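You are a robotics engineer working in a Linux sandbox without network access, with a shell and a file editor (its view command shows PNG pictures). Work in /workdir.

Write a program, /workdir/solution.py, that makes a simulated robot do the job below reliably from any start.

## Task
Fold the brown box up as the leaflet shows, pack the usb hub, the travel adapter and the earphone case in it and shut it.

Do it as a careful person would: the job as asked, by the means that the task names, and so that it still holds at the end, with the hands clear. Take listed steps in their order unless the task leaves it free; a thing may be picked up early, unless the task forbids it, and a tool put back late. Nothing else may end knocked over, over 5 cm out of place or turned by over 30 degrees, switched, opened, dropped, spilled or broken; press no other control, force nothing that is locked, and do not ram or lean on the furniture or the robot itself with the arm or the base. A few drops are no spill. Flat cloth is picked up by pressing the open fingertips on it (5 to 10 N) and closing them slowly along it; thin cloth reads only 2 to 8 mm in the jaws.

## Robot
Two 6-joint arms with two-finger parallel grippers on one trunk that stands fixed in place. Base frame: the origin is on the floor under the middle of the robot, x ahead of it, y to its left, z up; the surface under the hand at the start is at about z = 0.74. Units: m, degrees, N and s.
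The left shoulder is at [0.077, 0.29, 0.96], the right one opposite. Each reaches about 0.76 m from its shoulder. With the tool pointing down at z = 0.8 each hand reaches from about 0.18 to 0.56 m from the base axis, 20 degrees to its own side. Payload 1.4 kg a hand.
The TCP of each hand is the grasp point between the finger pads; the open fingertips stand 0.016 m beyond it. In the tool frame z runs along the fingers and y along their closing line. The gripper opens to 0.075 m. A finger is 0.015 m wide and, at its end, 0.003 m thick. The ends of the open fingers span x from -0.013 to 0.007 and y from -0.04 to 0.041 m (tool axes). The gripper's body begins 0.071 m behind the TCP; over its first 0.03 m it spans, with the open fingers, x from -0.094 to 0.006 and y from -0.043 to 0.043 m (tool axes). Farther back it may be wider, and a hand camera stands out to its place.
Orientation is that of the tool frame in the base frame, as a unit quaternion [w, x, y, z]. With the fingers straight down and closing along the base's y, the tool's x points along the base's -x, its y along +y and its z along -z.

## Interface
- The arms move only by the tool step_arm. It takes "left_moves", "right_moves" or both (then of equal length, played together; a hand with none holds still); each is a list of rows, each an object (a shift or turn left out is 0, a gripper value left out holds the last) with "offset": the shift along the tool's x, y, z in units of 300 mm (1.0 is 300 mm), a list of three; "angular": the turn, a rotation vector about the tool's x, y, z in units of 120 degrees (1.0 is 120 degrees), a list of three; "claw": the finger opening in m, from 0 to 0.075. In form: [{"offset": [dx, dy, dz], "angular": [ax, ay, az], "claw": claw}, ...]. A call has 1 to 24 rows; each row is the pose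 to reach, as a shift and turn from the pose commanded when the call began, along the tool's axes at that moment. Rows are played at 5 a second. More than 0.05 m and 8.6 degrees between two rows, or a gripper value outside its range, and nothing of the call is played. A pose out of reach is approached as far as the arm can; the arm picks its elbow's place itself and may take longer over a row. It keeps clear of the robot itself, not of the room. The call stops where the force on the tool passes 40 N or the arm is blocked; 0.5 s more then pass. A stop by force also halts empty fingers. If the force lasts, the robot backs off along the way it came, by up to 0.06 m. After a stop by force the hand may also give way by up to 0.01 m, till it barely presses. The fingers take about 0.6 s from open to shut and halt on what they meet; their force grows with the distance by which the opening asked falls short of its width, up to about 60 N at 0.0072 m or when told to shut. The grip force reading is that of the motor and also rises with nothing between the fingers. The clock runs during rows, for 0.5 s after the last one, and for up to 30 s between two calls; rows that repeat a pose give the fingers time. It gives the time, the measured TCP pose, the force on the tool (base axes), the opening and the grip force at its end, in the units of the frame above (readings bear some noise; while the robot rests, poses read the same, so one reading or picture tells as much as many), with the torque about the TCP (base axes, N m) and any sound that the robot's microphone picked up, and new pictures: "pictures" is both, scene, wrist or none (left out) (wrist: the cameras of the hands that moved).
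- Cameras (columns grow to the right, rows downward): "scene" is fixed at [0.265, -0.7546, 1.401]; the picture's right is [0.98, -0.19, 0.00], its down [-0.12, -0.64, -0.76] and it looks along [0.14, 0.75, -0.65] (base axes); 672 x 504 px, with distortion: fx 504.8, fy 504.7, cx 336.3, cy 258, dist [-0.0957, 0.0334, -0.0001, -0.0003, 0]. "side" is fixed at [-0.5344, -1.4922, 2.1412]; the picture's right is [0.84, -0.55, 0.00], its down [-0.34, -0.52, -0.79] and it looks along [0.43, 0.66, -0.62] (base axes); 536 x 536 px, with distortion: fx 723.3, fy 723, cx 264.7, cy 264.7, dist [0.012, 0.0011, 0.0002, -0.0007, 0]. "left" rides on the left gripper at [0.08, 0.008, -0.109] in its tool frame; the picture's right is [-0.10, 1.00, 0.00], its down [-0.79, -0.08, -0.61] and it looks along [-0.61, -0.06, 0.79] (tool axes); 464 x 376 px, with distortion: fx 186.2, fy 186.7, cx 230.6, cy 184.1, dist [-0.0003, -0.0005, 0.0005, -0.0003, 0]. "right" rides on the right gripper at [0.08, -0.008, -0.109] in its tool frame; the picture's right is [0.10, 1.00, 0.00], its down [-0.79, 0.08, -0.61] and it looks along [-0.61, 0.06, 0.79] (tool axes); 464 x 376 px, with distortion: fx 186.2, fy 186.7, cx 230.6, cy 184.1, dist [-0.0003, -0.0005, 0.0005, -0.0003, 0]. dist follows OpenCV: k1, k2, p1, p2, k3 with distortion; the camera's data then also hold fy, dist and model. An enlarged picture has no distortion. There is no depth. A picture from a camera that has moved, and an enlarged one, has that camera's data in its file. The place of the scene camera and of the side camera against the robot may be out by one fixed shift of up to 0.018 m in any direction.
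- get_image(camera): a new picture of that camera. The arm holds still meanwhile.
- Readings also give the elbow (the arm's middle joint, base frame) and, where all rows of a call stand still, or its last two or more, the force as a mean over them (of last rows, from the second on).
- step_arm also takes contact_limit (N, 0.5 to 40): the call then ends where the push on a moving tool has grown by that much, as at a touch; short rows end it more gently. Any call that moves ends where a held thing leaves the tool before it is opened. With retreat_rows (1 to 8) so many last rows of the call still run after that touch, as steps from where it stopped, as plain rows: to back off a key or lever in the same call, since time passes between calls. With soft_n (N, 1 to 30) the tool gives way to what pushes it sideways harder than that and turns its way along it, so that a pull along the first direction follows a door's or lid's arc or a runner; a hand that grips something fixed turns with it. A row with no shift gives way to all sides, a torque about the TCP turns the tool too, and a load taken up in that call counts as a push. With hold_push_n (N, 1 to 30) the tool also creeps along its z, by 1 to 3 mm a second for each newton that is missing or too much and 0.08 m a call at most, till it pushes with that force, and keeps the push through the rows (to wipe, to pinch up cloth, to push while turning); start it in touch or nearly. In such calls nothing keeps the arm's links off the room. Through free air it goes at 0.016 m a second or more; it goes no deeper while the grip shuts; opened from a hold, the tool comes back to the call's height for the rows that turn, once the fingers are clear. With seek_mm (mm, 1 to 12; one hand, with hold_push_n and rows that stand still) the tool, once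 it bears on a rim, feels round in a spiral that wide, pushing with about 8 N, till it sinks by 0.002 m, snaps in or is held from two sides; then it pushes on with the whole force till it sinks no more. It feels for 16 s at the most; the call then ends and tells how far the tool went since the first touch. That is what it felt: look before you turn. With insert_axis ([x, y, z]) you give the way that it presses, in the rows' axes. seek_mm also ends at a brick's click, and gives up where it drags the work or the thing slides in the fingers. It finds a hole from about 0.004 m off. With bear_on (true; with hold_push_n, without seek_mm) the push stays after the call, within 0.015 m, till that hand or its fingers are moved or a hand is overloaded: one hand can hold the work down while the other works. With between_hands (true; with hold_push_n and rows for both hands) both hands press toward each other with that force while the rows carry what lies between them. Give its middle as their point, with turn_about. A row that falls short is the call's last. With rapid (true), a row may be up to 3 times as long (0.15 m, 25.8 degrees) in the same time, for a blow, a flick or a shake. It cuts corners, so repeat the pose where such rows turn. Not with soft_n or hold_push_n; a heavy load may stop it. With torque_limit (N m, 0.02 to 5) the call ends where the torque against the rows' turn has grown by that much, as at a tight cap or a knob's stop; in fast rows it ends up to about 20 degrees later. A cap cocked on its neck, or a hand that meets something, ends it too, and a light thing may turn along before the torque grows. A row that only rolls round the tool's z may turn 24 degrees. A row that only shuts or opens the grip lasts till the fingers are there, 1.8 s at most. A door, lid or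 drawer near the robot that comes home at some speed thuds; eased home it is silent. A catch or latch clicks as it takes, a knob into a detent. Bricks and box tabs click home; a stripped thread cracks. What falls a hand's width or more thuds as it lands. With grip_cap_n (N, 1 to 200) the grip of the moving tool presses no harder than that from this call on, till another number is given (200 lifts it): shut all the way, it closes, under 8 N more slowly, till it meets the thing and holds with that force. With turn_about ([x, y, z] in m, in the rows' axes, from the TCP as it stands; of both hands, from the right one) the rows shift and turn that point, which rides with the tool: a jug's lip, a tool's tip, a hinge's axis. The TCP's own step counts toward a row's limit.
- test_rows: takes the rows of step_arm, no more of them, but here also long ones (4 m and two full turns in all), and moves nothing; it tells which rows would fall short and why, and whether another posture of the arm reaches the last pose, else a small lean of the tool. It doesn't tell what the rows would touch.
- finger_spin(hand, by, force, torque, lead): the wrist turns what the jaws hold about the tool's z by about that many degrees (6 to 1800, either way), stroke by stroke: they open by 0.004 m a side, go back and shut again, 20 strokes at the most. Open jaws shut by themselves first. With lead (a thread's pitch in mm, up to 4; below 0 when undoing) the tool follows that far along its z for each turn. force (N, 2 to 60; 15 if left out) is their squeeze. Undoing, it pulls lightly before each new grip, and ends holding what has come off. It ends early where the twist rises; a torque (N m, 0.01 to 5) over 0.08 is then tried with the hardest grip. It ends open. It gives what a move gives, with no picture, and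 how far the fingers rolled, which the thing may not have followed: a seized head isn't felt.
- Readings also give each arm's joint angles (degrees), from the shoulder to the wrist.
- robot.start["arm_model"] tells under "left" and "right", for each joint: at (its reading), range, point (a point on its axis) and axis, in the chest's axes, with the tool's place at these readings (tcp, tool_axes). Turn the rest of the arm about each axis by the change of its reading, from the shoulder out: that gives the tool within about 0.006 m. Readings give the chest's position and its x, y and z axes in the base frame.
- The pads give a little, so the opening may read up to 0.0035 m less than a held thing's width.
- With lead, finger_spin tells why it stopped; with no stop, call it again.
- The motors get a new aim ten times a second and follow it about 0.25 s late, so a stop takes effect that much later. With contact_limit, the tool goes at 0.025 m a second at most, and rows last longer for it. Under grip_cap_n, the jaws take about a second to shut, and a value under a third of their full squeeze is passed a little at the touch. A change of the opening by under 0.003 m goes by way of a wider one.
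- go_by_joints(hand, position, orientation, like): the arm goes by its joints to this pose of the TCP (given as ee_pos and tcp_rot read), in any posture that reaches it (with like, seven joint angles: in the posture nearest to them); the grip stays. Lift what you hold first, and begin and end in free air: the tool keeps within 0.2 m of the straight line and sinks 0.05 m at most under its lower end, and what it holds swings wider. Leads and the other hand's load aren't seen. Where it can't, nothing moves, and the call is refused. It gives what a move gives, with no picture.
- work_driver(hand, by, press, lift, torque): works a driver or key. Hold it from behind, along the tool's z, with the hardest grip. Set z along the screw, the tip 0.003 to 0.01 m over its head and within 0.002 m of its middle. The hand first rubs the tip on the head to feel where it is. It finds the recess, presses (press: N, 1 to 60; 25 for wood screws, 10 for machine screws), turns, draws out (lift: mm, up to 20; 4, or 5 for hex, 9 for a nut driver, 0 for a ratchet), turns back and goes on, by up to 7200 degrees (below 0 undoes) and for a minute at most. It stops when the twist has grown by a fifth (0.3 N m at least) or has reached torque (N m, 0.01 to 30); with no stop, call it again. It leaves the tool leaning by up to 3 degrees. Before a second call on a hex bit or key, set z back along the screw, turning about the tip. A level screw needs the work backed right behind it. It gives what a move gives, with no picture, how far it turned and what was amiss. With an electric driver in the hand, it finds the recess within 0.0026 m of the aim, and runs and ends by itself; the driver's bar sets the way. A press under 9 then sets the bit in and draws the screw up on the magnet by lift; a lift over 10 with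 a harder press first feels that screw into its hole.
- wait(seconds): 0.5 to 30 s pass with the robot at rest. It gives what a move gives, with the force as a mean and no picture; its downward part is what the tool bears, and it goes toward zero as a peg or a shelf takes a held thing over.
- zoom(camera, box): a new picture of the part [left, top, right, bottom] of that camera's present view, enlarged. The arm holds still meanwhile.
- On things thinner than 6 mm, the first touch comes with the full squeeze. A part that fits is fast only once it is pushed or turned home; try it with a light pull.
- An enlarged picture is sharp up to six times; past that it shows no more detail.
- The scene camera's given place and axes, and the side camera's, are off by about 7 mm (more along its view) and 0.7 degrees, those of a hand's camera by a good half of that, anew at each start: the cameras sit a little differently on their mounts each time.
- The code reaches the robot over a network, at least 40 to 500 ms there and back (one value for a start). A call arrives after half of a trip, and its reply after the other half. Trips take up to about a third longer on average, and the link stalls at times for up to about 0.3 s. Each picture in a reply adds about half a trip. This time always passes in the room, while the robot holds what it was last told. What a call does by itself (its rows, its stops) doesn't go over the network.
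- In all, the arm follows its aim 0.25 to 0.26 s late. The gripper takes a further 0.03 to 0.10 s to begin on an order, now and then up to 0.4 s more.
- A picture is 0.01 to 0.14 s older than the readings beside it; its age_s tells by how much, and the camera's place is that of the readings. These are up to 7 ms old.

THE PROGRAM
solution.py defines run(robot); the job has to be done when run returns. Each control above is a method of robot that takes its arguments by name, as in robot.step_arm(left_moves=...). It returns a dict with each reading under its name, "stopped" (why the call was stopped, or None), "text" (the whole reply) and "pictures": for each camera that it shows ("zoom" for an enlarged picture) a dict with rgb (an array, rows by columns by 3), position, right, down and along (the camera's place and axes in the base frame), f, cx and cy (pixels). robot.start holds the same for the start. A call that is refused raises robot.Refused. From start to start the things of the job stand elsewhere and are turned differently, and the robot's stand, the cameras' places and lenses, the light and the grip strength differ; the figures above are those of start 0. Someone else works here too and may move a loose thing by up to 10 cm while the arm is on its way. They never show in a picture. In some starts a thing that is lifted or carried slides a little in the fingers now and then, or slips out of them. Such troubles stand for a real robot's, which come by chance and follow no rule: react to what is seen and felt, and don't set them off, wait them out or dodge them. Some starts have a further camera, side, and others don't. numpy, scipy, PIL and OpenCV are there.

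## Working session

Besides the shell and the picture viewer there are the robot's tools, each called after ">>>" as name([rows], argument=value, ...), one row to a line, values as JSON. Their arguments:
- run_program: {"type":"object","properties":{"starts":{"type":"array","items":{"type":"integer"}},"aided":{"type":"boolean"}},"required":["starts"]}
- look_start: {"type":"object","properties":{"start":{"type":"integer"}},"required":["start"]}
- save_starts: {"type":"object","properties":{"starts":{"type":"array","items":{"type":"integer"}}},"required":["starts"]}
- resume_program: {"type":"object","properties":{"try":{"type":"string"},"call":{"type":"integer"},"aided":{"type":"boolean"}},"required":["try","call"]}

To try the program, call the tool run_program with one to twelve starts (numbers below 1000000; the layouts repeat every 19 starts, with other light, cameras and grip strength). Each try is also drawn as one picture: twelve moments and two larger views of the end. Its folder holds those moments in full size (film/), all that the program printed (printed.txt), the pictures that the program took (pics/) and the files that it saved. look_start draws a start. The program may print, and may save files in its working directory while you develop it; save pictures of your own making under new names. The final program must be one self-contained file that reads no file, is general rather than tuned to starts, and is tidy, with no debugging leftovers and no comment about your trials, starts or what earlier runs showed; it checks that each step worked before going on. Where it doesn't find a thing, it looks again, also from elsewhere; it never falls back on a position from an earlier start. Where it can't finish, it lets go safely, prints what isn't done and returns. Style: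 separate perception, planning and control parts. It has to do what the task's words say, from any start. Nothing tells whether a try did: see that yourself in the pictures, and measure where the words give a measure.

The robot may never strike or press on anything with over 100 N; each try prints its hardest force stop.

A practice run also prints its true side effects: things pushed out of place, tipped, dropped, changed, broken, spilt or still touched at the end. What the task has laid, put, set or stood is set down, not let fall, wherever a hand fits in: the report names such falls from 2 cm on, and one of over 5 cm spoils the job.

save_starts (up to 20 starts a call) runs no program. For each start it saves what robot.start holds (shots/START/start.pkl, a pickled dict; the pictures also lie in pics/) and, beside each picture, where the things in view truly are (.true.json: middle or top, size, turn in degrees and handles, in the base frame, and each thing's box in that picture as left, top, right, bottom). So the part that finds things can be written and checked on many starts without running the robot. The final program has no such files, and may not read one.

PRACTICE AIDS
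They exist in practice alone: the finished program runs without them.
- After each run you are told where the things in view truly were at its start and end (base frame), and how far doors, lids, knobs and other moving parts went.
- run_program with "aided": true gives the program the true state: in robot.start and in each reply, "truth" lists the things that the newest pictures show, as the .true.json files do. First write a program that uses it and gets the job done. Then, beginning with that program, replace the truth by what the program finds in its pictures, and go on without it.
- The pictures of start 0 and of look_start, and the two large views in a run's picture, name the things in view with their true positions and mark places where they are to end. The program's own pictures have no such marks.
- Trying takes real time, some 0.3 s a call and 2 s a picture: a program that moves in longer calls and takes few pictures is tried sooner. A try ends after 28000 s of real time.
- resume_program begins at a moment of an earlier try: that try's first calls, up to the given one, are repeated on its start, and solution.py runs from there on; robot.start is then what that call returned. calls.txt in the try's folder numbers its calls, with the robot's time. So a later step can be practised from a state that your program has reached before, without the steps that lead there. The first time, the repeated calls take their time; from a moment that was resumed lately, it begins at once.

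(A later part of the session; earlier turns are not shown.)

```bash
cd /workdir; cat src/c_see.py
```

```text
# ---------------------------------------------------------------- perception

def finger_solids(opening):
    """The gripper's fingers and body as convex lumps in the tool frame."""
    finger = [(x, opening * 500 + y, z) for x, ys, z in [(8, (0, 3), 17), (-8, (0, 3), 17), (10, (0, 27), -39),
                                                         (-102, (0, 18), -39), (12, (0, 27), -62)] for y in ys]
    body = [(x, y, z) for x, wide, z in [(-5, 60, -50), (-102, 60, -50), (-5, 60, -90), (30, 25, -130)]
            for y in (-wide, wide)]
    return [np.array(finger) * MM, np.array(finger) * (1, -1, 1) * MM, np.array(body) * MM]


class Picture:
    """A picture of a hand camera, sorted by colour. The gripper's grey and the table's blue give the white."""

    def __init__(self, shot, hand, joints, opening, model):
        self.hand, self.joints, self.model, self.patches = hand, joints, model, {}
        self.focal, self.centre = vec(shot["f"], shot.get("fy", shot["f"])), vec(shot["cx"], shot["cy"])
        lens = np.array([[self.focal[0], 0, self.centre[0]], [0, self.focal[1], self.centre[1]], [0, 0, 1]])
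        self.rgb = cv2.undistort(shot["rgb"], lens, np.array(shot.get("dist", np.zeros(5)), float))
        self.shape = self.rgb.shape[:2]
        self.clear = cv2.erode(1 - self.draw(finger_solids(opening), model.mount), np.ones((9, 9)), borderValue=0) > 0
        soft = np.log(cv2.GaussianBlur(self.rgb.astype(np.float32), (0, 0), 1.0) + 2)
        warm, green = soft[..., 0] - soft[..., 2], soft[..., 1] - (soft[..., 0] + soft[..., 2]) / 2
        lit = self.clear & (soft.mean(-1) > np.log(15))
        u, v = self.centre.astype(int)
        grey = np.median(warm[v + 115:v + 180, u - 35:u + 35])
        blue = lit & (warm < grey - 0.2)
        if blue.sum() < 2000:
            warm, green = warm - grey + 0.35, green - 0.07
        else:
            warm, green = warm - np.median(warm[blue]), green - np.median(green[blue])
        plain = lit & (np.abs(green) < 0.16)
        light = cv2.GaussianBlur(self.rgb.mean(-1, dtype=np.float32), (0, 0), 0.7)
        self.lines = light < 0.72 * cv2.morphologyEx(light, cv2.MORPH_CLOSE, np.ones((9, 9)))
        self.masks = {"table": plain & (warm < 0.17), "grey": plain & (warm >= 0.17) & (warm < 0.53),
                      "card": plain & (warm >= 0.53) & (warm < 1.2), "orange": lit & (warm > 1.25),
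                      "green": lit & (green > 0.22) & (warm < 0.6)}

    @property
    def camera(self):
        return self.model.camera(self.joints)

    def pixels(self, points, camera):
        local = (points - camera.p) @ camera.R
        return local[..., :2] / np.maximum(local[..., 2:], 1e-3) * self.focal + self.centre

    def ground(self, pixels, height=0.0):
        """Where the rays through these pixels meet the level at that height over the table."""
        camera = self.camera
        rays = np.c_[(np.atleast_2d(pixels) - self.centre) / self.focal, np.ones(len(np.atleast_2d(pixels)))] @ camera.R.T
        return camera.p + rays * ((TABLE_Z + height - camera.p[2]) / np.minimum(rays[:, 2], -1e-3))[:, None]

    def draw(self, solids, camera, scale=1.0):
        """The silhouette of convex solids."""
        mask = np.zeros([int(n * scale) for n in self.shape], np.uint8)
        for solid in solids:
            depth = (solid - camera.p) @ camera.R[:, 2] - 0.02
            if depth.max() <= 0:
                continue
            if depth.min() <= 0:
                a, b, da, db = solid[depth > 0, None], solid[depth <= 0], depth[depth > 0, None], depth[depth <= 0]
                solid = np.vstack([a[:, 0], (a + (b - a) * (da / (da - db))[..., None]).reshape(-1, 3)])
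            corners = np.round(((self.pixels(solid, camera) + 0.5) * scale - 0.5) * 8).astype(np.int32)
            cv2.fillConvexPoly(mask, cv2.convexHull(corners), 1, shift=3)
        return mask

    def filled(self, colour):
        """The patches of a colour without thin fringes and without small holes."""
        if colour not in self.patches:
            mask = self.masks[colour].view(np.uint8)
            if colour == "grey":
                card = cv2.morphologyEx(self.masks["card"].view(np.uint8), cv2.MORPH_OPEN, np.ones((3, 3)))
                mask = mask & (1 - cv2.dilate(card, np.ones((3, 3))))
            self.patches[colour] = cv2.morphologyEx(mask, cv2.MORPH_CLOSE, np.ones((7, 7)))
        return self.patches[colour]

    def votes(self, colour, against, scale):
        """For each pixel, what speaks for and against its belonging to a thing of that colour."""
        votes = np.where(self.masks[colour], 1, -sum(self.masks[c] for c in against).astype(np.float32))
        return cv2.resize(votes, [int(n * scale) for n in self.shape[::-1]], interpolation=cv2.INTER_AREA) / scale ** 2


def sample(image, pixels):
    pixels = np.clip(pixels, -1e4, 1e4).astype(np.float32)
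    return cv2.remap(image, pixels[..., 0], pixels[..., 1], cv2.INTER_LINEAR)


def climb(score, start, steps, least):
    """Pattern search for the best score; each step is halved till it is below its least."""
    best, value, steps = np.array(start, float), score(start), np.array(steps, float)
    for _ in range(40):
        moving = np.flatnonzero(steps >= least)
        if not len(moving):
            break
        before = value
        for i in moving:
            for sign in (1, -1):
                trial = best.copy()
                trial[i] += sign * steps[i]
                got = score(trial)
                if got > value:
                    best, value = trial, got
                    break
        if value == before:
            steps /= 2
    return best, value


def overlap(thing, pictures, colour, against, scale):
    """A function that tells how well the thing, in a given state, covers its colour in these pictures."""
    views = [(p, p.camera, p.votes(colour, against, scale)) for p in pictures]

    def score(state):
        solids = thing.solids(state)
        return sum(float(np.vdot(votes, p.draw(solids, camera, scale))) for p, camera, votes in views)
    return score


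def search_box(box, pictures, reach, turn):
    """Put the box where its silhouette matches best, within that shift and turn of its present place."""
    score = overlap(box, pictures, "card", ["table", "grey"], 0.25)
    shifts, flat = np.arange(-reach, reach + 1e-6, 0.05), np.zeros(len(CREASES))
    seeds = [box.state + np.r_[x, y, yaw, flat] for x in shifts[np.abs(shifts) < 0.13] for y in shifts
             for yaw in np.arange(-turn, turn + 1, 20)]
    tops = sorted(seeds, key=score)[-3:]
    box.state = max((climb(score, s, np.r_[0.02, 0.02, 8, flat], np.r_[0.002, 0.002, 0.8, flat + 1]) for s in tops),
                    key=lambda found: found[1])[0]


def card_outline(picture, poses, camera):
    """Points of the panels' rims that lie on the silhouette: place, way out in the picture and panel."""
    rims = np.concatenate([poses[n](p.rim) for n, p in PANELS.items()], 1)
    ways = np.concatenate([p.ways @ poses[n].R.T for n, p in PANELS.items()])
    owner = np.concatenate([np.full(len(p.ways), i) for i, p in enumerate(PANELS.values())])
    mask = picture.draw([poses[n](p.corners) for n, p in PANELS.items()], camera, 3)
    at = picture.pixels(rims, camera)
    along = picture.pixels(rims[0] + ways * MM, camera) - at[0]
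    length = np.linalg.norm(along, axis=1)
    usable = (length > 0.2) & ((rims[0] - camera.p) @ camera.R[:, 2] > 0.04)
    found, rows = [], np.arange(len(ways))
    for sign in (1, -1):
        out = sign * along[:, ::-1] * (1, -1) / (length[:, None] + 1e-9)
        face = (((at[1] - at[0]) * out).sum(1) > 0).astype(int)
        beyond = at[face, rows][:, None] + out[:, None] * vec(0.9, 2.5, 4.5)[:, None]
        keep = usable & ~sample(mask, beyond * 3 + 1).any(1) & sample(picture.clear.view(np.uint8), beyond).all(1)
        found.append((rims[face, rows][keep], out[keep], owner[keep]))
    return [np.concatenate(part) for part in zip(*found)]


def card_edges(picture, at, out, radius):
    """How far along each way out the card gives way to the table (pixels), and whether it does."""
    steps, side = np.arange(-radius - 4, radius + 4.1, 0.5), 8
    line = at[:, None] + out[:, None] * steps[:, None]
    card, table = (sample(picture.masks[c].astype(np.float32), line) for c in ("card", "table"))
    colour = sample(cv2.GaussianBlur(picture.rgb.astype(np.float32), (0, 0), 0.6), line)
    warm = np.log((colour[..., 0] + 2) / (colour[..., 2] + 2))
    fits = (card[:, :-2 * side] > 0.5) & (table[:, 2 * side:] > 0.5)
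    drop = (warm[:, side - 2:-side - 2] - warm[:, side + 2:2 - side]) * (1 - 0.4 * np.abs(steps[side:-side]) / radius)
    first = np.where(fits, drop, 0).argmax(1)
    rows = np.arange(len(at))
    run = colour[rows[:, None], first[:, None] + np.arange(2 * side + 1)]
    inner = run[:, :3].sum(1)
    blue = run[..., 2] - run[..., 0] * (inner[:, 2:] + 1) / (inner[:, :1] + 1)
    share = np.clip(blue / np.maximum(blue[:, -4:].mean(1, keepdims=True), 1), -0.2, 1.2)
    return steps[first + 2 * side] + 0.25 - 0.5 * share.sum(1), fits[rows, first] & (drop[rows, first] > 0.12)


def fit_box(box, picture, camera, camera_doubt, radii):
    """Fit the box's state and the camera to the card's edges.

    Gives the state, the camera, their joint covariance, the edges that agree and their share of those expected."""
    state, n = box.state.copy(), len(box.state)
    prior = np.zeros((n + 6, n + 6))
    prior[:n, :n], prior[n:, n:] = np.linalg.inv(box.cov), np.diag(np.repeat(camera_doubt, 3) ** -2.0)
    moved, first, information, agree, share = np.zeros(n + 6), camera, prior, 0, 0.0
    for radius in radii:
        poses = box.poses(state)
        points, out, owner = card_outline(picture, poses, camera)
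        if len(points) < 10:
            break
        at = picture.pixels(points, camera)
        miss, ok = card_edges(picture, at, out, radius)
        pull = np.stack([((picture.pixels(points + 1e-5 * e, camera) - at) * out).sum(1) / 1e-5 for e in np.eye(3)], 1)
        J = np.zeros((len(points), n + 6))
        J[:, :2], J[:, 2] = pull[:, :2], np.radians(np.cross(points - poses[None].p, pull)[:, 2])
        for i, name in enumerate(PANELS):
            mine = owner == i
            while mine.any() and name:
                panel = PANELS[name]
                if name in CREASES:
                    torque = np.cross(points[mine] - poses[name](panel.hinge), pull[mine])
                    J[mine, 3 + CREASES.index(name)] = np.radians(torque @ (poses[name].R @ panel.axis))
                name = panel.parent
        J[:, n:n + 3], J[:, n + 3:] = -pull, -np.cross(points - camera.p, pull)
        step = np.zeros(n + 6)
        for _ in range(4):
            weight = ok / (1 + ((miss - J @ step) / max(0.6, radius / 4)) ** 2) / max(1.0, radius / 3) ** 2
            information = prior + J.T @ (J * weight[:, None])
            step = np.linalg.solve(information, J.T @ (weight * miss) - prior @ moved)
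        moved += step
        state, camera = box.state + moved[:n], Pose(first.p + moved[n:n + 3], rot(moved[n + 3:]) @ first.R)
        agree = int((ok & (np.abs(miss - J @ step) < 1.2)).sum())
        share = agree / len(points)
    return state, camera, np.linalg.inv(information), agree, share


def sight_blank(picture, guess, lost):
    """Where the camera is against the flat blank, with the weights of that; None if the blank isn't made out."""
    box = Box(*guess)
    search_box(box, [picture], 0.3 if lost else 0, 40 if lost else 0)
    _, camera, cov, agree, share = fit_box(box, picture, picture.camera, (0.02, 0.1), (16, 12, 8, 5, 3, 2, 2))
    if agree < 40 or share < 0.5:
        return None
    turn = np.kron(np.eye(2), box.frame.R.T)
    cov = 0.16 * turn @ cov[-6:, -6:] @ turn.T + np.diag(np.repeat([0.0003, 0.001], 3) ** 2)
    return box.frame.inv() * camera, np.linalg.cholesky(np.linalg.inv(cov)).T, box.state[:3]


class Calibration:
    """Learns the errors of both arms from their cameras' sights of the flat blank."""

    def __init__(self, models):
        self.models, self.sights, self.places = models, [], []

    def misfit(self, sight, errors, place):
        hand, joints, seen, weights, _ = sight
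        camera = on_table(*place).inv() * self.models[hand].camera(joints, errors)
        return weights @ np.r_[seen.p - camera.p, rotvec(seen.R @ camera.R.T)]

    def solve(self, rounds):
        n = len(ArmModel.PRIOR)
        scale = np.r_[ArmModel.PRIOR, ArmModel.PRIOR, np.tile([1, 1, 100], len(self.places))]
        for _ in range(rounds):
            x = np.concatenate([self.models[h].errors for h in HANDS] + self.places)
            A = np.diag(1 / scale ** 2)
            b = -A @ np.where(np.arange(len(x)) < 2 * n, x, 0)
            misses = [self.misfit(s, self.models[s[0]].errors, self.places[s[4]]) for s in self.sights]
            usual = max(12.0, 2 * np.median([m @ m for m in misses]))
            for sight, miss in zip(self.sights, misses):
                mine = np.r_[HANDS.index(sight[0]) * n + np.arange(n), 2 * n + 3 * sight[4] + np.arange(3)]
                J = np.stack([(self.misfit(sight, *np.split(x[mine] + 1e-6 * e, [n])) - miss) / 1e-6
                              for e in np.eye(n + 3)], 1)
                trust = 1 / (1 + miss @ miss / usual) if len(self.sights) > 6 and rounds > 2 else 1
                A[np.ix_(mine, mine)] += trust * J.T @ J
                b[mine] -= trust * J.T @ miss
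            x += np.linalg.solve(A, b)
            self.models["left"].errors, self.models["right"].errors = x[:n], x[n:2 * n]
            self.places = list(x[2 * n:].reshape(-1, 3))

    def learn(self, pictures, guess=None):
        """Add pictures of the blank lying at one place. Gives that place, if both hands have seen it."""
        epoch, seen = len(self.places), {h: 0 for h in HANDS}
        for picture in sorted(pictures, key=lambda p: -p.masks["card"].sum()):
            hand, known = picture.hand, len(self.places) > epoch
            lost = guess is None and not seen[hand]
            found = sight_blank(picture, self.places[epoch] if known else (0.37, 0.05, 0) if lost else guess, lost)
            if found:
                self.places += [] if known else [found[2]]
                self.sights.append((hand, picture.joints, *found[:2], epoch))
                seen[hand] += 1
                if seen[hand] < 3 and not epoch:
                    self.solve(2)
        if not any(seen.values()):
            return None
        self.solve(4)
        return self.places[epoch] if all(seen.values()) else None


def find_item(item, pictures, floor, near=None):
    """Fit the item to the patches of its colour; floor(x, y) tells what it stands on. True if it is there."""
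    against = [c for c in ("table", "card", "grey", "orange", "green") if c != item.colour]
    seeds = []
    for picture in pictures:
        patches = cv2.morphologyEx(picture.filled(item.colour), cv2.MORPH_OPEN, np.ones((5, 5)))
        count, _, stats, middles = cv2.connectedComponentsWithStats(patches)
        for area, middle in zip(stats[1:, cv2.CC_STAT_AREA], middles[1:]):
            spot = picture.ground(middle, item.size[2] * MM * 0.7)[0]
            size = area * (np.linalg.norm(spot - picture.camera.p) / picture.focal[0] / MM) ** 2
            if (0.3 < size / item.size[0] / item.size[1] < 7 and 0.15 < spot[0] < 0.72 and abs(spot[1]) < 0.58
                    and (near is None or np.linalg.norm(spot[:2] - near[:2]) < 0.16)
                    and all(np.linalg.norm(spot[:2] - s) > 0.025 for s in seeds)):
                seeds.append(spot[:2])
    score, found = overlap(item, pictures, item.colour, against, 0.5), []
    for seed in seeds:
        item.foot = floor(*seed)
        state = max((np.r_[seed, yaw] for yaw in range(0, 180, 30)), key=score)
        state = climb(score, state, (0.008, 0.008, 12), (0.003, 0.003, 4))[0]
        found.append((likeness(item, state, pictures), state))
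    if not found or max(f[0] for f in found) < 0.55:
        return False
    state = max(found, key=lambda f: f[0])[1]
    item.foot = floor(*state[:2])
    item.state = climb(overlap(item, pictures, item.colour, against, 1), state, (0.002, 0.002, 3), (0.0004, 0.0004, 0.7))[0]
    return True


def likeness(item, state, pictures):
    """The share of the item's colour within its silhouette, less that round about it."""
    inside, around = np.zeros(2), np.zeros(2)
    for picture in pictures:
        body, mine = picture.draw(item.solids(state), picture.camera), picture.filled(item.colour) > 0
        width = 2 * int(np.sqrt(body.sum()) / 6) + 5
        ring = cv2.dilate(body, np.ones((width, width))) > cv2.dilate(body, np.ones((3, 3)))
        for total, part in ((inside, (body > 0) & picture.clear), (around, ring & picture.clear)):
            total += (part & mine).sum(), part.sum()
    return inside[0] / (inside[1] + 30) - around[0] / (around[1] + 1)


class TableMap:
    """Where the table is bare, as a grid over x and y."""

    CELL, CORNER, SHAPE = 0.005, vec(0.1, -0.7), (150, 280)

    def __init__(self):
        self.points = np.dstack([np.indices(self.SHAPE).transpose(1, 2, 0) * self.CELL + self.CORNER,
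                                 np.full(self.SHAPE, TABLE_Z)])
        self.bare, self.other = np.zeros(self.SHAPE), np.zeros(self.SHAPE)

    def add(self, picture, things):
        """Count in a picture. What the known things cover in it tells nothing; the places under them are bare."""
        camera = picture.camera
        covered = cv2.dilate(picture.draw([s for t in things for s in t.solids()], camera), np.ones((9, 9))) > 0
        table = picture.masks["table"] & ~(cv2.dilate(picture.lines.view(np.uint8), np.ones((3, 3))) > 0)
        at, rays = picture.pixels(self.points, camera), self.points - camera.p
        weight = (rays @ camera.R[:, 2] > 0.03) * np.abs(rays[..., 2]) / np.linalg.norm(rays, axis=-1) ** 3
        self.bare += weight * sample((table & ~covered).astype(np.float32), at)
        self.other += weight * sample((picture.clear & ~table & ~covered).astype(np.float32), at)

    def cells(self, points):
        index = np.round((np.asarray(points)[..., :2] - self.CORNER) / self.CELL).astype(int)
        return tuple(np.moveaxis(np.clip(index, 0, np.array(self.SHAPE) - 1), -1, 0))

    def cover(self, solids):
        mask = np.zeros(self.SHAPE, np.uint8)
        for solid in solids:
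            corners = np.round((solid[:, 1::-1] - self.CORNER[::-1]) / self.CELL * 8).astype(np.int32)
            cv2.fillConvexPoly(mask, cv2.convexHull(corners), 1, shift=3)
        return mask

    def finish(self, things):
        under = cv2.dilate(self.cover([s for t in things for s in t.solids()]), np.ones((9, 9))) > 0
        self.free = np.where(self.bare + self.other > 0.5, self.bare > 0.6 * self.other, under)
```

```bash
cd /workdir; cat dev/fold.py
```

```text
from dbg import *
UP=vec(0,0,1)
OTHER={'left':'right','right':'left'}
SIGN={'left':1,'right':-1}
STIFF=1.1   # N m a radian, for each metre of crease
def moment(width,angle):
    """N mm that a crease of this width (mm) takes when first folded to this angle"""
    return STIFF*width*np.radians(np.interp(angle,[0,8,21,45,90,137,180],[0,8,15,27,46,60,70]))
class Crease:
    def __init__(s,point,out,length,width,normal=UP):
        s.H,s.u,s.n,s.L,s.W=vec(*point),vec(*out),vec(*normal),length,width; s.axis=cross(s.u,s.n)
    def turn(s,deg): return rot(s.axis*np.radians(deg))
    def along(s,deg): return s.turn(deg)@s.u
    def face(s,deg): return s.turn(deg)@s.n
class Folder:
    verbose=False
    def __init__(s,L): s.L=L; s.a=L.a
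    def P(s,p,R): return s.L.B*Pose(np.asarray(p,float)*MM,R)
    def N(s,f,at=(0,0,0)): return s.L.N(*f,at=at)
    def here(s,h):
        t=s.L.B.inv()*s.a.aim(h); return t.p/MM,t.R
    def locate(s,tag='',**k):
        s.L.view(tag=tag,**k); s.L.B=s.L.r.box(); s.L.say(tag,[])
    def rise(s,h,z=90,**k):
        p,R=s.here(h)
        if p[2]<z: s.a.follow({h:[s.P(p,R),s.P(p+UP*6,R),s.P([p[0],p[1],z],R)]},step=0.025,**k)
    def park(s,h,claw=None):
        s.rise(h); s.a.follow({h:Pose(vec(.28,SIGN[h]*.27,.95),DOWN)},step=0.04,turn=7,claw={} if claw is None else {h:claw})
    def go(s,h,p,R,claw,above=90):
        s.rise(h,above)
        s.a.follow({h:[s.P([p[0],p[1],max(above,p[2])],R)]},step=0.04,turn=7,claw={h:claw},grip_cap_n=200)
        s.a.follow({h:[s.P(p,R)]},step=0.02)
    def hold(s,h,x,y,R,claw=0,force=18,z=3):
        s.go(h,(x,y,z+9),R,claw)
        s.a.follow({h:[s.P((x,y,z),R),(s.P((x,y,z-1),R),s.N((0,0,-force)))]},step=0.005)
    def drag(s,goal,spots,down=9):
        """Fingertips pressed on the card at these spots take it along to the goal."""
        a=s.a; B=s.L.B
        for h,(x,y) in spots.items(): s.go(h,(x,y,12),B.R.T@DOWN,0)
        a.follow({h:[s.P((x,y,3),B.R.T@DOWN),(s.P((x,y,2),B.R.T@DOWN),wrench(-down*UP))] for h,(x,y) in spots.items()},step=0.005)
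        want={h:a.tip(h).p+goal(vec(x,y,0)*MM)-B(vec(x,y,0)*MM) for h,(x,y) in spots.items()}
        def pose(p): return Pose(np.r_[p[:2],TABLE_Z+0.002],DOWN)
        way={}
        for h in spots:
            p=a.tip(h).p; d=want[h]-p; f=wrench(0.55*down*d/max(0.01,np.linalg.norm(d))-down*UP)
            way[h]=[(pose(p),f),(pose(want[h]),f),(pose(want[h]),wrench(-down*UP))]
        a.follow(way,step=0.012)
        print('drag',*[(want[h]-a.tip(h).p)*1000 for h in spots])
        a.follow({h:[pose(a.tip(h).p),pose(a.tip(h).p).shifted(0.06*UP)] for h in spots},step=0.02)
    def bite(s,h,c,R0,roll=32,down=24,d=13,cap=13,inward=3,turn=2.6):
        """One finger presses the card behind the crease; the other takes the edge and levers it up."""
        a=s.a; wide=min(75,c.L+d+7); flat=-np.degrees(3/wide)
        def T(roll,w,z=2):
            return s.P(vec(*(c.H-d*c.u)[:2],z)+c.along(roll)*w/2,c.turn(roll)@R0)
        def F(t,w,f,share=0,push=0): return s.N(-UP*f*(1-share)-c.u*push,-c.along(t)*w/2)+s.N(-UP*f*share,c.along(t)*w/2)
        def state():
            t=s.L.B.inv()*a.tip(h); i=t.p/MM-t.R[:,1]*np.sign(t.R[:,1]@c.u)*a.width(h)*500
            return 'r%.1f in%.0f w%.1f g%.0f F%.0f,%.0f | '%(np.degrees(np.arcsin(t.R[:,2]@c.u)),(c.H-i)@c.u,a.width(h)*1000,a.reply[h+'_gripper_force'],(s.L.B.R@c.u)@a.reply[h+'_wrist_force'],a.reply[h+'_wrist_force'][2])
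        p=s.L.B.inv()*T(flat,wide,20); s.go(h,p.p/MM,p.R,wide*MM,above=s.here(h)[0][2] if s.here(h)[0][2]<30 else 90)
        held=False; o='bite '; t=flat
        try:
            a.follow({h:[T(flat,wide,3),(T(flat,wide),F(0,wide,5,.5)),(T(flat,wide),F(0,wide,down,.25))]},step=0.004); o+=state()
            a.follow({h:[(T(flat,wide-8),F(0,wide,down,.25,inward))]},claw={h:(c.L-14)*MM},rest=6,grip_cap_n=cap); w=a.width(h)*1000; o+=state()
            t=roll
            a.follow({h:[(T(u,w-u/12),F(u,w,down,-0.06,inward)) for u in np.linspace(2,roll,7)]},turn=turn,rest=0,carrying=True); o+=state()
            held=a.width(h)>(c.L-5)*MM and a.reply[h+'_gripper_force']>2
            if held: a.take(s.L.r.wait(seconds=2))
            a.follow({h:[(T(t,w),F(t,w,down)),(T(t,wide),F(t,wide,down/2))]},step=0.008,turn=5,claw={h:wide*MM})
        except Trouble as e:
            held=None if 'force' in str(e) else False
        print(o,held)
        a.follow({h:[T(t,wide),T(flat,wide,24).shifted(s.L.B.R@c.u*0.002)]},step=0.008,claw={h:wide*MM})
        return held
    def sweep(s,h,c,pose,start,top,holder=None,wait=0,extra=1.0,depth=11):
        """The shut fingers push a raised panel over."""
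        a=s.a; r=c.L-8
        def way(t,push=True):
            edge=c.H+c.along(t)*c.L-c.face(t)*1.5+c.u*4.5-UP*depth; edge[2]=max(edge[2],2)
            onto=c.H+c.along(t)*r-c.face(t)*3.5
            k=np.clip((t-90)/20,0,1); p=edge*(1-k)+onto*k
            f=c.face(t)*(moment(c.W,t)/r+extra*k)-c.along(t)*np.interp(t,[30,80],[3.5,0])
            if holder is not None:
                to=vec(*holder,0)-p; f=f+c.axis*(f@c.u)*(to@c.axis)/(to@c.u)
            return (s.P(p,pose(t)),s.N(f)) if push else s.P(p+c.u*6,pose(t))
        p=s.L.B.inv()*way(start,False); s.go(h,p.p/MM+c.u*6,p.R,0)
        a.follow({h:[way(start,False)]+[way(t) for t in np.linspace(start,top,int((top-start)/10)+1)]},step=0.008)
        if wait: a.take(s.L.r.wait(seconds=wait))
        s.L.view(tag='top',at=tuple(c.H)); s.L.say('top',[h])
        a.follow({h:[way(t,False) for t in np.linspace(top,top*.55,6)]},step=0.012); s.rise(h)
    def side(s,k):
        c=Crease((k*81.5,40,1.5),(k,0,0),50,167)
        s.bite('left',c,rz(-90)@DOWN); s.rise('left',60); s.locate('bitten')
        lean=lambda t: ry(np.interp(t,[20,90,135],[-8,-5,-5]) if k<0 else 0)@rx(-22)@rz(-90)@DOWN
        p=c.H+c.u*62+UP*40; s.go('left',p,lean(0),0)
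        s.hold('right',-k*55,-20,rx(30)@rz(90+20*k)@DOWN)
        s.L.mark('held')
        s.sweep('left',c,lean,14,132,holder=(-k*55,-20),wait=15)
        s.park('right'); s.locate('side')
    def ear(s,k,end,top=142):
        """k: far or near side; end: front or back"""
        name='brown box '+('left' if k>0 else 'right')
        h='left' if end>0 else 'right'; start=s.L.r.truth[name+(' front ear' if end>0 else ' back ear')]['now']
        c=Crease((k*81.5,end*83.3,13),(0,end,0),58,46,(-k,0,0))
        def way(t,push=True):
            R=ry(-k*np.interp(t,[60,130],[0,5]))@rx(-end*np.interp(t,[60,130],[15,27]))@rz(60*end)@DOWN
            n=c.face(t); off=1.5+6.5*abs(n@R[:,0])+2*abs(n@R[:,1])
            p=c.H+c.along(t)*42-n*(off if push else off+12)
            return (s.P(p,R),s.N(n*moment(46,t)/42)) if push else s.P(p,R)
        p=s.L.B.inv()*way(start-8,False); s.go(h,p.p/MM,p.R,0,above=75)
        s.a.follow({h:[way(t) for t in np.linspace(start,top,12)]},step=0.012)
        s.a.take(s.L.r.wait(seconds=5))
        s.L.hand(h,'top'); s.L.say('top',[h])
        s.a.follow({h:[way(t,False) for t in np.linspace(top,85,5)]},step=0.012); s.rise(h,75)
        s.L.hand(h,'ear'); s.L.say('ear',[])
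    def finger(s,h,toward=None):
        """Where the tip of the finger on that side of the jaws is (mm, box frame)."""
        t=s.L.B.inv()*s.a.tip(h); y=t.R[:,1]
        return t.p/MM+(0 if toward is None else y*np.sign(y@toward)*s.a.width(h)*500)
    def lift(s,h,c,R,top,w=45,press=4,wait=0,most=8):
        """The outer finger's pad takes the raised edge of a panel by friction and carries it over."""
        a=s.a; inward=R[:,1]*np.sign(-R[:,1]@c.u); r=c.L-11
        def at(p,f): return (s.P(p+inward*w/2,R),s.N(f,-inward*w/2))
        def edge(t):
            p=c.H+c.along(t)*c.L-c.face(t)*1.5-UP*13; p[2]=max(p[2],0); return p
        def onto(t): return c.H+c.along(t)*r-c.face(t)*(1.5+np.interp(t,[90,180],[0,2]))
        s.go(h,edge(0)+c.u*9+inward*w/2+UP*8,R,w*MM)
        a.follow({h:[at(edge(0)+c.u*9,0*UP),at(edge(0)+c.u*7,-UP),at(edge(0),-UP-c.u),at(edge(0),-UP-c.u*(press+1))]},step=0.004)
        a.follow({h:[at(edge(t),c.face(t)*moment(c.W,t)/c.L-c.along(t)*np.interp(t,[45,75],[press,0])) for t in np.linspace(14,75,13)]},step=0.008,rest=0)
        bias=np.zeros(3); t=90; o=''
        for _ in range(14):
            f=c.face(t)*moment(c.W,t)/r
            a.follow({h:[at(onto(t),f+bias)]},step=0.005,rest=1)
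            p=s.finger(h,c.u); e=p-onto(t); phi=t+np.degrees(np.arctan2(e@c.face(t),r+e@c.along(t)))
            o+='%.0f:%.0f r%.0f b%.0f,%.0f | '%(t,phi,r+e@c.along(t),bias@c.face(t),bias@c.along(t))
            if phi>top-2.5: break
            bias-=0.15*e; bias*=min(1,most/np.linalg.norm(bias)); t=min(top,max(t,phi+16))
        print(o); a.take(s.L.r.wait(seconds=wait))
        s.L.hz(h,[130,110,330,260],'%d'%top); s.L.say('%d'%top,[h])
        a.follow({h:[at(onto(top),f*.7)]+[at(onto(t)+c.u*2,0*UP) for t in np.linspace(top-20,top*.58,5)]},step=0.012); s.rise(h)
    def clamp(s,h,k,angle=87,force=10):
        """Pinch a side from above and hold it upright."""
        e=SIGN[h]; R=ry(k*(90-angle))@rx(-38*e)@rz(-90*e)@DOWN
        p=vec(k*(81.5+30*np.cos(np.radians(angle))),e*48,33)
        s.go(h,p,R,0.034,above=75); s.a.settle(h)
        s.a.grip(h,0,rows=6,grip_cap_n=25)
        s.a.follow({h:[(s.P(p,R),s.N((0,0,-force)))]})
    def unclamp(s,h):
        p,R=s.here(h); s.a.follow({h:[s.P(p,R)]},rest=0); s.a.grip(h,0.03,rows=3,grip_cap_n=200); s.rise(h,75)
    def over(s,k,start,top=147):
        a=s.a; h='left'
        c=Crease((k*81.5,30,1.5),(k,0,0),50,167); r=40
        R=rx(-22)@rz(-90)@DOWN
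        def way(t,push=True,more=0):
            p=c.H+c.along(t)*r-c.face(t)*3.5
            f=c.face(t)*(moment(c.W,t)/r*np.clip((t-start)/50,0,1)+more)
            return (s.P(p,R),s.N(f)) if push else s.P(p+c.u*6,R)
        def angle():
            d=(s.L.B.inv()*a.tip(h)).p/MM-c.H; return np.degrees(np.arctan2(d[2],d@c.u))+2
        p=s.L.B.inv()*way(start,False); s.go(h,p.p/MM+c.u*6,p.R,0)
        s.hold('right',-k*50,-55,rx(35)@rz(90+20*k)@DOWN)
        a.follow({h:[way(start,False)]+[way(t) for t in np.linspace(start,135,7)]},step=0.008)
        for m in (4,6,8,10,12,14):
            a.follow({h:[way(top,True,m)]},step=0.008,rest=8); print(m,'%.1f'%angle())
            if angle()>top-2: break
        a.follow({h:[way(top,True,m-3)]}); a.take(s.L.r.wait(seconds=6)); s.L.hand(h,'waited'); s.L.say('waited %.1f'%angle(),[h])
        a.follow({h:[way(top)]+[way(t,False) for t in np.linspace(top,78,6)]},step=0.012); s.rise(h)
        s.park('right')
    def A(s,y,z,lean,w=0,f=(0,0),side=0):
        R=ry(side)@rx(-lean)@DOWN; y_=R[:,1]*w/2
        return (s.P(vec(0,y,z)+y_,R),s.N((0,f[0],f[1]),-y_))
    def front1(s):
        a=s.a; h='left'; A=s.A
        p=s.L.B.inv()*A(207,14,30)[0]; s.go(h,p.p/MM,p.R,0)
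        a.follow({h:[A(203,2,30),A(190,2,30,0,(-1,0)),A(188,3,30,0,(-3,0))]},step=0.005)
        a.follow({h:[A(183,18,30,0,(-3,0.3)),A(172,36,30,0,(-2,0.5)),A(152,52,30,0,(-1.5,0.5)),A(120,60,30,0,(-1.5,0.5))]},step=0.006)
        a.follow({h:[A(120,61,32,48,(-1.5,0))]},claw={h:0.048},step=0.01)
        a.follow({h:[A(104,70,32,48,(-1.5,0)),A(88,72,32,48,(-1.5,-.5))]},step=0.006)
    def front2(s):
        a=s.a; h='left'; bias=np.zeros(2); A=s.A
        def finger():
            t=s.L.B.inv()*a.tip(h); return (t.p/MM-t.R[:,1]*a.width(h)*500)[1:]
        for y,z,lean,w,f in [(76,69,30,48,(-1.5,-.5)),(65,64,27,48,(-1.5,-1)),(58,57,22,48,(-1.5,-1.5)),(56,51,18,47,(-1,-2)),(56,45,14,45,(-1,-2.5)),(60,36,9,40,(-1,-3)),(67,28,3,30,(-1,-3))]:
            a.follow({h:[A(y,z,lean,w,bias+f)]},step=0.004,turn=3,claw={h:w*MM})
            e=finger()-vec(y,z); bias[0]-=0.15*e[0]; bias[1]=np.clip(bias[1]-0.3*e[1],-4,2)
        a.follow({h:[A(72,23,0,22,(0,-3))]},step=0.006,claw={h:0.020},rest=2)
        a.follow({h:[A(78,21,0,10,(0,-4))]},step=0.006,claw={h:0},grip_cap_n=200,rest=10)
        a.grip(h,0.013); a.follow({h:[A(76,26,0,13,(0,0),20)]},turn=3)
        a.follow({h:[A(78,26,0,10,(0,0),20)]},claw={h:0.0095},rest=4)
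        R=rx(45)@rz(-45)@DOWN
        s.go('right',(-62,0,80),R,0,above=80)
        y=(s.L.B.inv()*a.tip(h)).p[1]/MM+6
        a.follow({'right':[s.P((-62,y,68),R)]})
        c0=a.clicks
        for f in (14,19,23,26):
            try: a.follow({'right':[(s.P((-62,y,52),R),s.N((0,0,-f)))]},step=0.004,rest=4)
            except Trouble as e: print(e)
            print(f,a.clicks-c0)
            if a.clicks>c0: break
        a.follow({'right':[s.P((-62,y,54),R),s.P((-62,y,70),R),s.P((-62,0,90),R)]},step=0.012)
        a.grip(h,0.03); a.follow({h:[A(83,42,0,0,(0,0),20),A(83,62,0,0,(0,0),10),A(83,90,0)]},step=0.015); s.L.hand(h,'front'); s.L.say('front',[])
    def prise(s,h,c,R,name,least=19,**k):
        down=21
        for i in range(5):
            held=s.bite(h,c,R,down=down,**k); down-=3*(held is None); s.rise(h,60); s.L.hand(h,'bitten'); s.L.B=s.L.r.box(); s.L.say('bitten',[])
            if s.L.r.truth['brown box '+name]['now']>=least: break
    def lidparts(s):
        flap=Crease((0,-300.7,1.5),(0,-1,0),40.3,143)
        wing={k:Crease((k*77.2,-250,1.5),(k,0,0),41.6,147) for k in (-1,1)}
        s.park('left')
        for k in wing: s.prise('right',wing[k],rz(90)@DOWN,('left' if k>0 else 'right')+' lid wing')
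        s.prise('right',flap,DOWN,'lid flap')
        s.go('right',(0,-300,70),DOWN,0.045)
        s.hold('left',0,-190,rx(-42)@DOWN,force=20); s.L.mark('bitten')
        for k in wing:
            wing[k].H[1]=-262
            s.lift('right',wing[k],ry(k*8)@rx(30)@rz(90)@DOWN,143,wait=6); s.L.hand('right'); s.L.say('wing',[])
        s.lift('right',flap,rx(10)@DOWN,107,wait=5); s.L.hand('right'); s.L.say('flap',[])
        s.go('right',(0,-330,90),DOWN,0); s.go('left',(0,130,90),rx(-40)@DOWN,0); s.L.hand('right'); s.L.B=s.L.r.box(); s.L.say('lid parts',[]); s.L.mark('lidparts')
    def onlid(s,wall,lid,along,depth,x=0):
        """A point of the lid, or that deep under it, at these angles of back wall and lid."""
        w,t=np.radians([wall,wall+lid])
        return vec(x,-86.5-51*np.cos(w)-along*np.cos(t)+depth*np.sin(t),1.5+51*np.sin(w)+along*np.sin(t)+depth*np.cos(t))
    def look(s,tag,hs=HANDS,cam='side'): s.L.view(cam=cam,at=(0,-60,60),half=0.22,tag=tag); s.L.say(tag,hs)
    def back(s,wing=86):
        a=s.a; P=s.P; N=s.N
        s.hold('left',-20,5,rx(-43)@rz(-90)@DOWN,force=14)
        R=lambda w: rx(np.interp(w,[0,20,70],[12,12,-1]))@rz(90)@DOWN
        x=-77.2-31*np.cos(np.radians(wing))
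        def at(w,pull=0):
            p=s.onlid(w,w*.1,133,29,x-w/25); u=unit(p-vec(x,-86.5,0)); return (P(p,R(w)),N(u*pull+vec(0,u[2],-u[1])*moment(167,w)/170))
        s.go('right',s.onlid(0,0,133,29,x),R(0),0.026); a.grip('right',0,rows=6,grip_cap_n=12)
        a.follow({'right':[at(w,2.5) for w in (10,20,30,45,60,70,83)]},step=0.015); s.look('82')
        a.take(s.L.r.wait(seconds=3))
        a.follow({'right':[at(w,1) for w in (65,45)]},step=0.015)
        a.grip('right',0.02,grip_cap_n=200); p,R=s.here('right'); a.follow({'right':[P(p-R[:,2]*50+vec(0,20,0),R)]})
        s.rise('left'); s.look('free'); s.L.mark('back')
    def shut(s):
        a=s.a; P=s.P; N=s.N
        def look(t,hs=HANDS): s.L.hand('left',t); s.L.say(t+' est %.0f'%lid(),hs)
        def lid():
            p=s.finger('right'); return 90-np.degrees(np.arctan2(p[2]-52.4,p[1]+86.5))
        def l(f,lean=57,w=0,down=16):
            R=rx(-lean)@DOWN; y=R[:,1]*w/2; return (P(vec(0,83,52)-y,R),N((0,-f,-down),y))
        s.hold('left',0,83,rx(-57)@DOWN,force=16,z=53)
        R=rx(50)@DOWN
        def r(w,t,more=0,push=0,at=40):
            u=np.radians(w+t); n=vec(0,np.sin(u),np.cos(u)); f=max(moment(155,t),64)/at+more
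            return (P(s.onlid(w,t,at,0),rx(np.interp(t,[0,60],[50,30]))@DOWN),N(n*f+vec(0,push,0)))
        p,R0=s.here('right')
        a.follow({'right':[P((p[0],p[1],250),R0),P((0,-330,230),rx(30)@DOWN),P((0,-350,150),R),P((0,-320,40),R)]},step=0.03,claw={'right':0})
        a.follow({'right':[(P((0,-200,36),R),N((0,1,0))),r(50,0)],'left':[l(2)]},step=0.012)
        a.follow({'right':[r(65,0),r(80,5),r(88,12)],'left':[l(3)]},step=0.008)
        a.follow({'right':[r(89,30,push=.5),r(89,45,push=.5),r(89,55,push=.5)],'left':[l(2)]},step=0.004); look('55')
        s.L.mark('55'); s.tuck()
    def tuck(s):
        a=s.a; P=s.P; N=s.N
        def look(t,hs=HANDS): s.L.hand('left',t); s.L.say(t+' est %.0f'%lid(),hs)
        def lid():
            p=s.finger('right'); return 90-np.degrees(np.arctan2(p[2]-52.4,p[1]+86.5))
        def r(w,t,more=0,push=0,at=80):
            u=np.radians(w+t); n=vec(0,np.sin(u),np.cos(u)); f=max(moment(155,t),64)/at+more
            return (P(s.onlid(w,t,at,0),rx(30)@DOWN),N(n*f+vec(0,push,0)))
        RL=rx(-57)@DOWN; R2=rx(-24)@DOWN
        a.follow({'right':[r(89,60,0,1,60),r(89,64,0,1.5,85),r(89,64,0,0,80)]},step=0.005); look('64')
        a.follow({'left':[P((0,83,54),RL),P((0,90,62),RL),P((0,125,64),RL),P((0,125,63),R2)]},step=0.012)
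        a.follow({'right':[r(89,73)]},step=0.004); look('73')
        a.follow({'left':[P((0,102,63),R2),(P((0,86,63),R2),N((0,-2,0)))],'right':[r(89,73),r(89,72,.5,1)]},step=0.005); look('half')
        a.follow({'left':[(P((0,72,63),R2),N((0,-3.5,0)))],'right':[r(88,71,1,1.5)]},step=0.004); look('in')
        for more in (3,5,7):
            a.follow({'right':[r(88,82,more,1.5)],'left':[(P((0,72,63),R2),N((0,-3.5,1)))]},step=0.004,rest=3); look('down')
            if lid()>79.5: break
        a.follow({'left':[P((0,100,68),R2)],'right':[r(89,84,3,.5)]},step=0.008); look('away')
        a.follow({'right':[r(89,91,4,0)]},step=0.004,rest=5); look('pressed')
        s.L.mark('pressed')
        s.rise('right',120); look('right off',[]); s.rise('left',120); look('free',[])
        s.park('right')
        a.take(s.L.r.wait(seconds=30)); look('30 s',[]); s.look('30 s',[],'scene')
```

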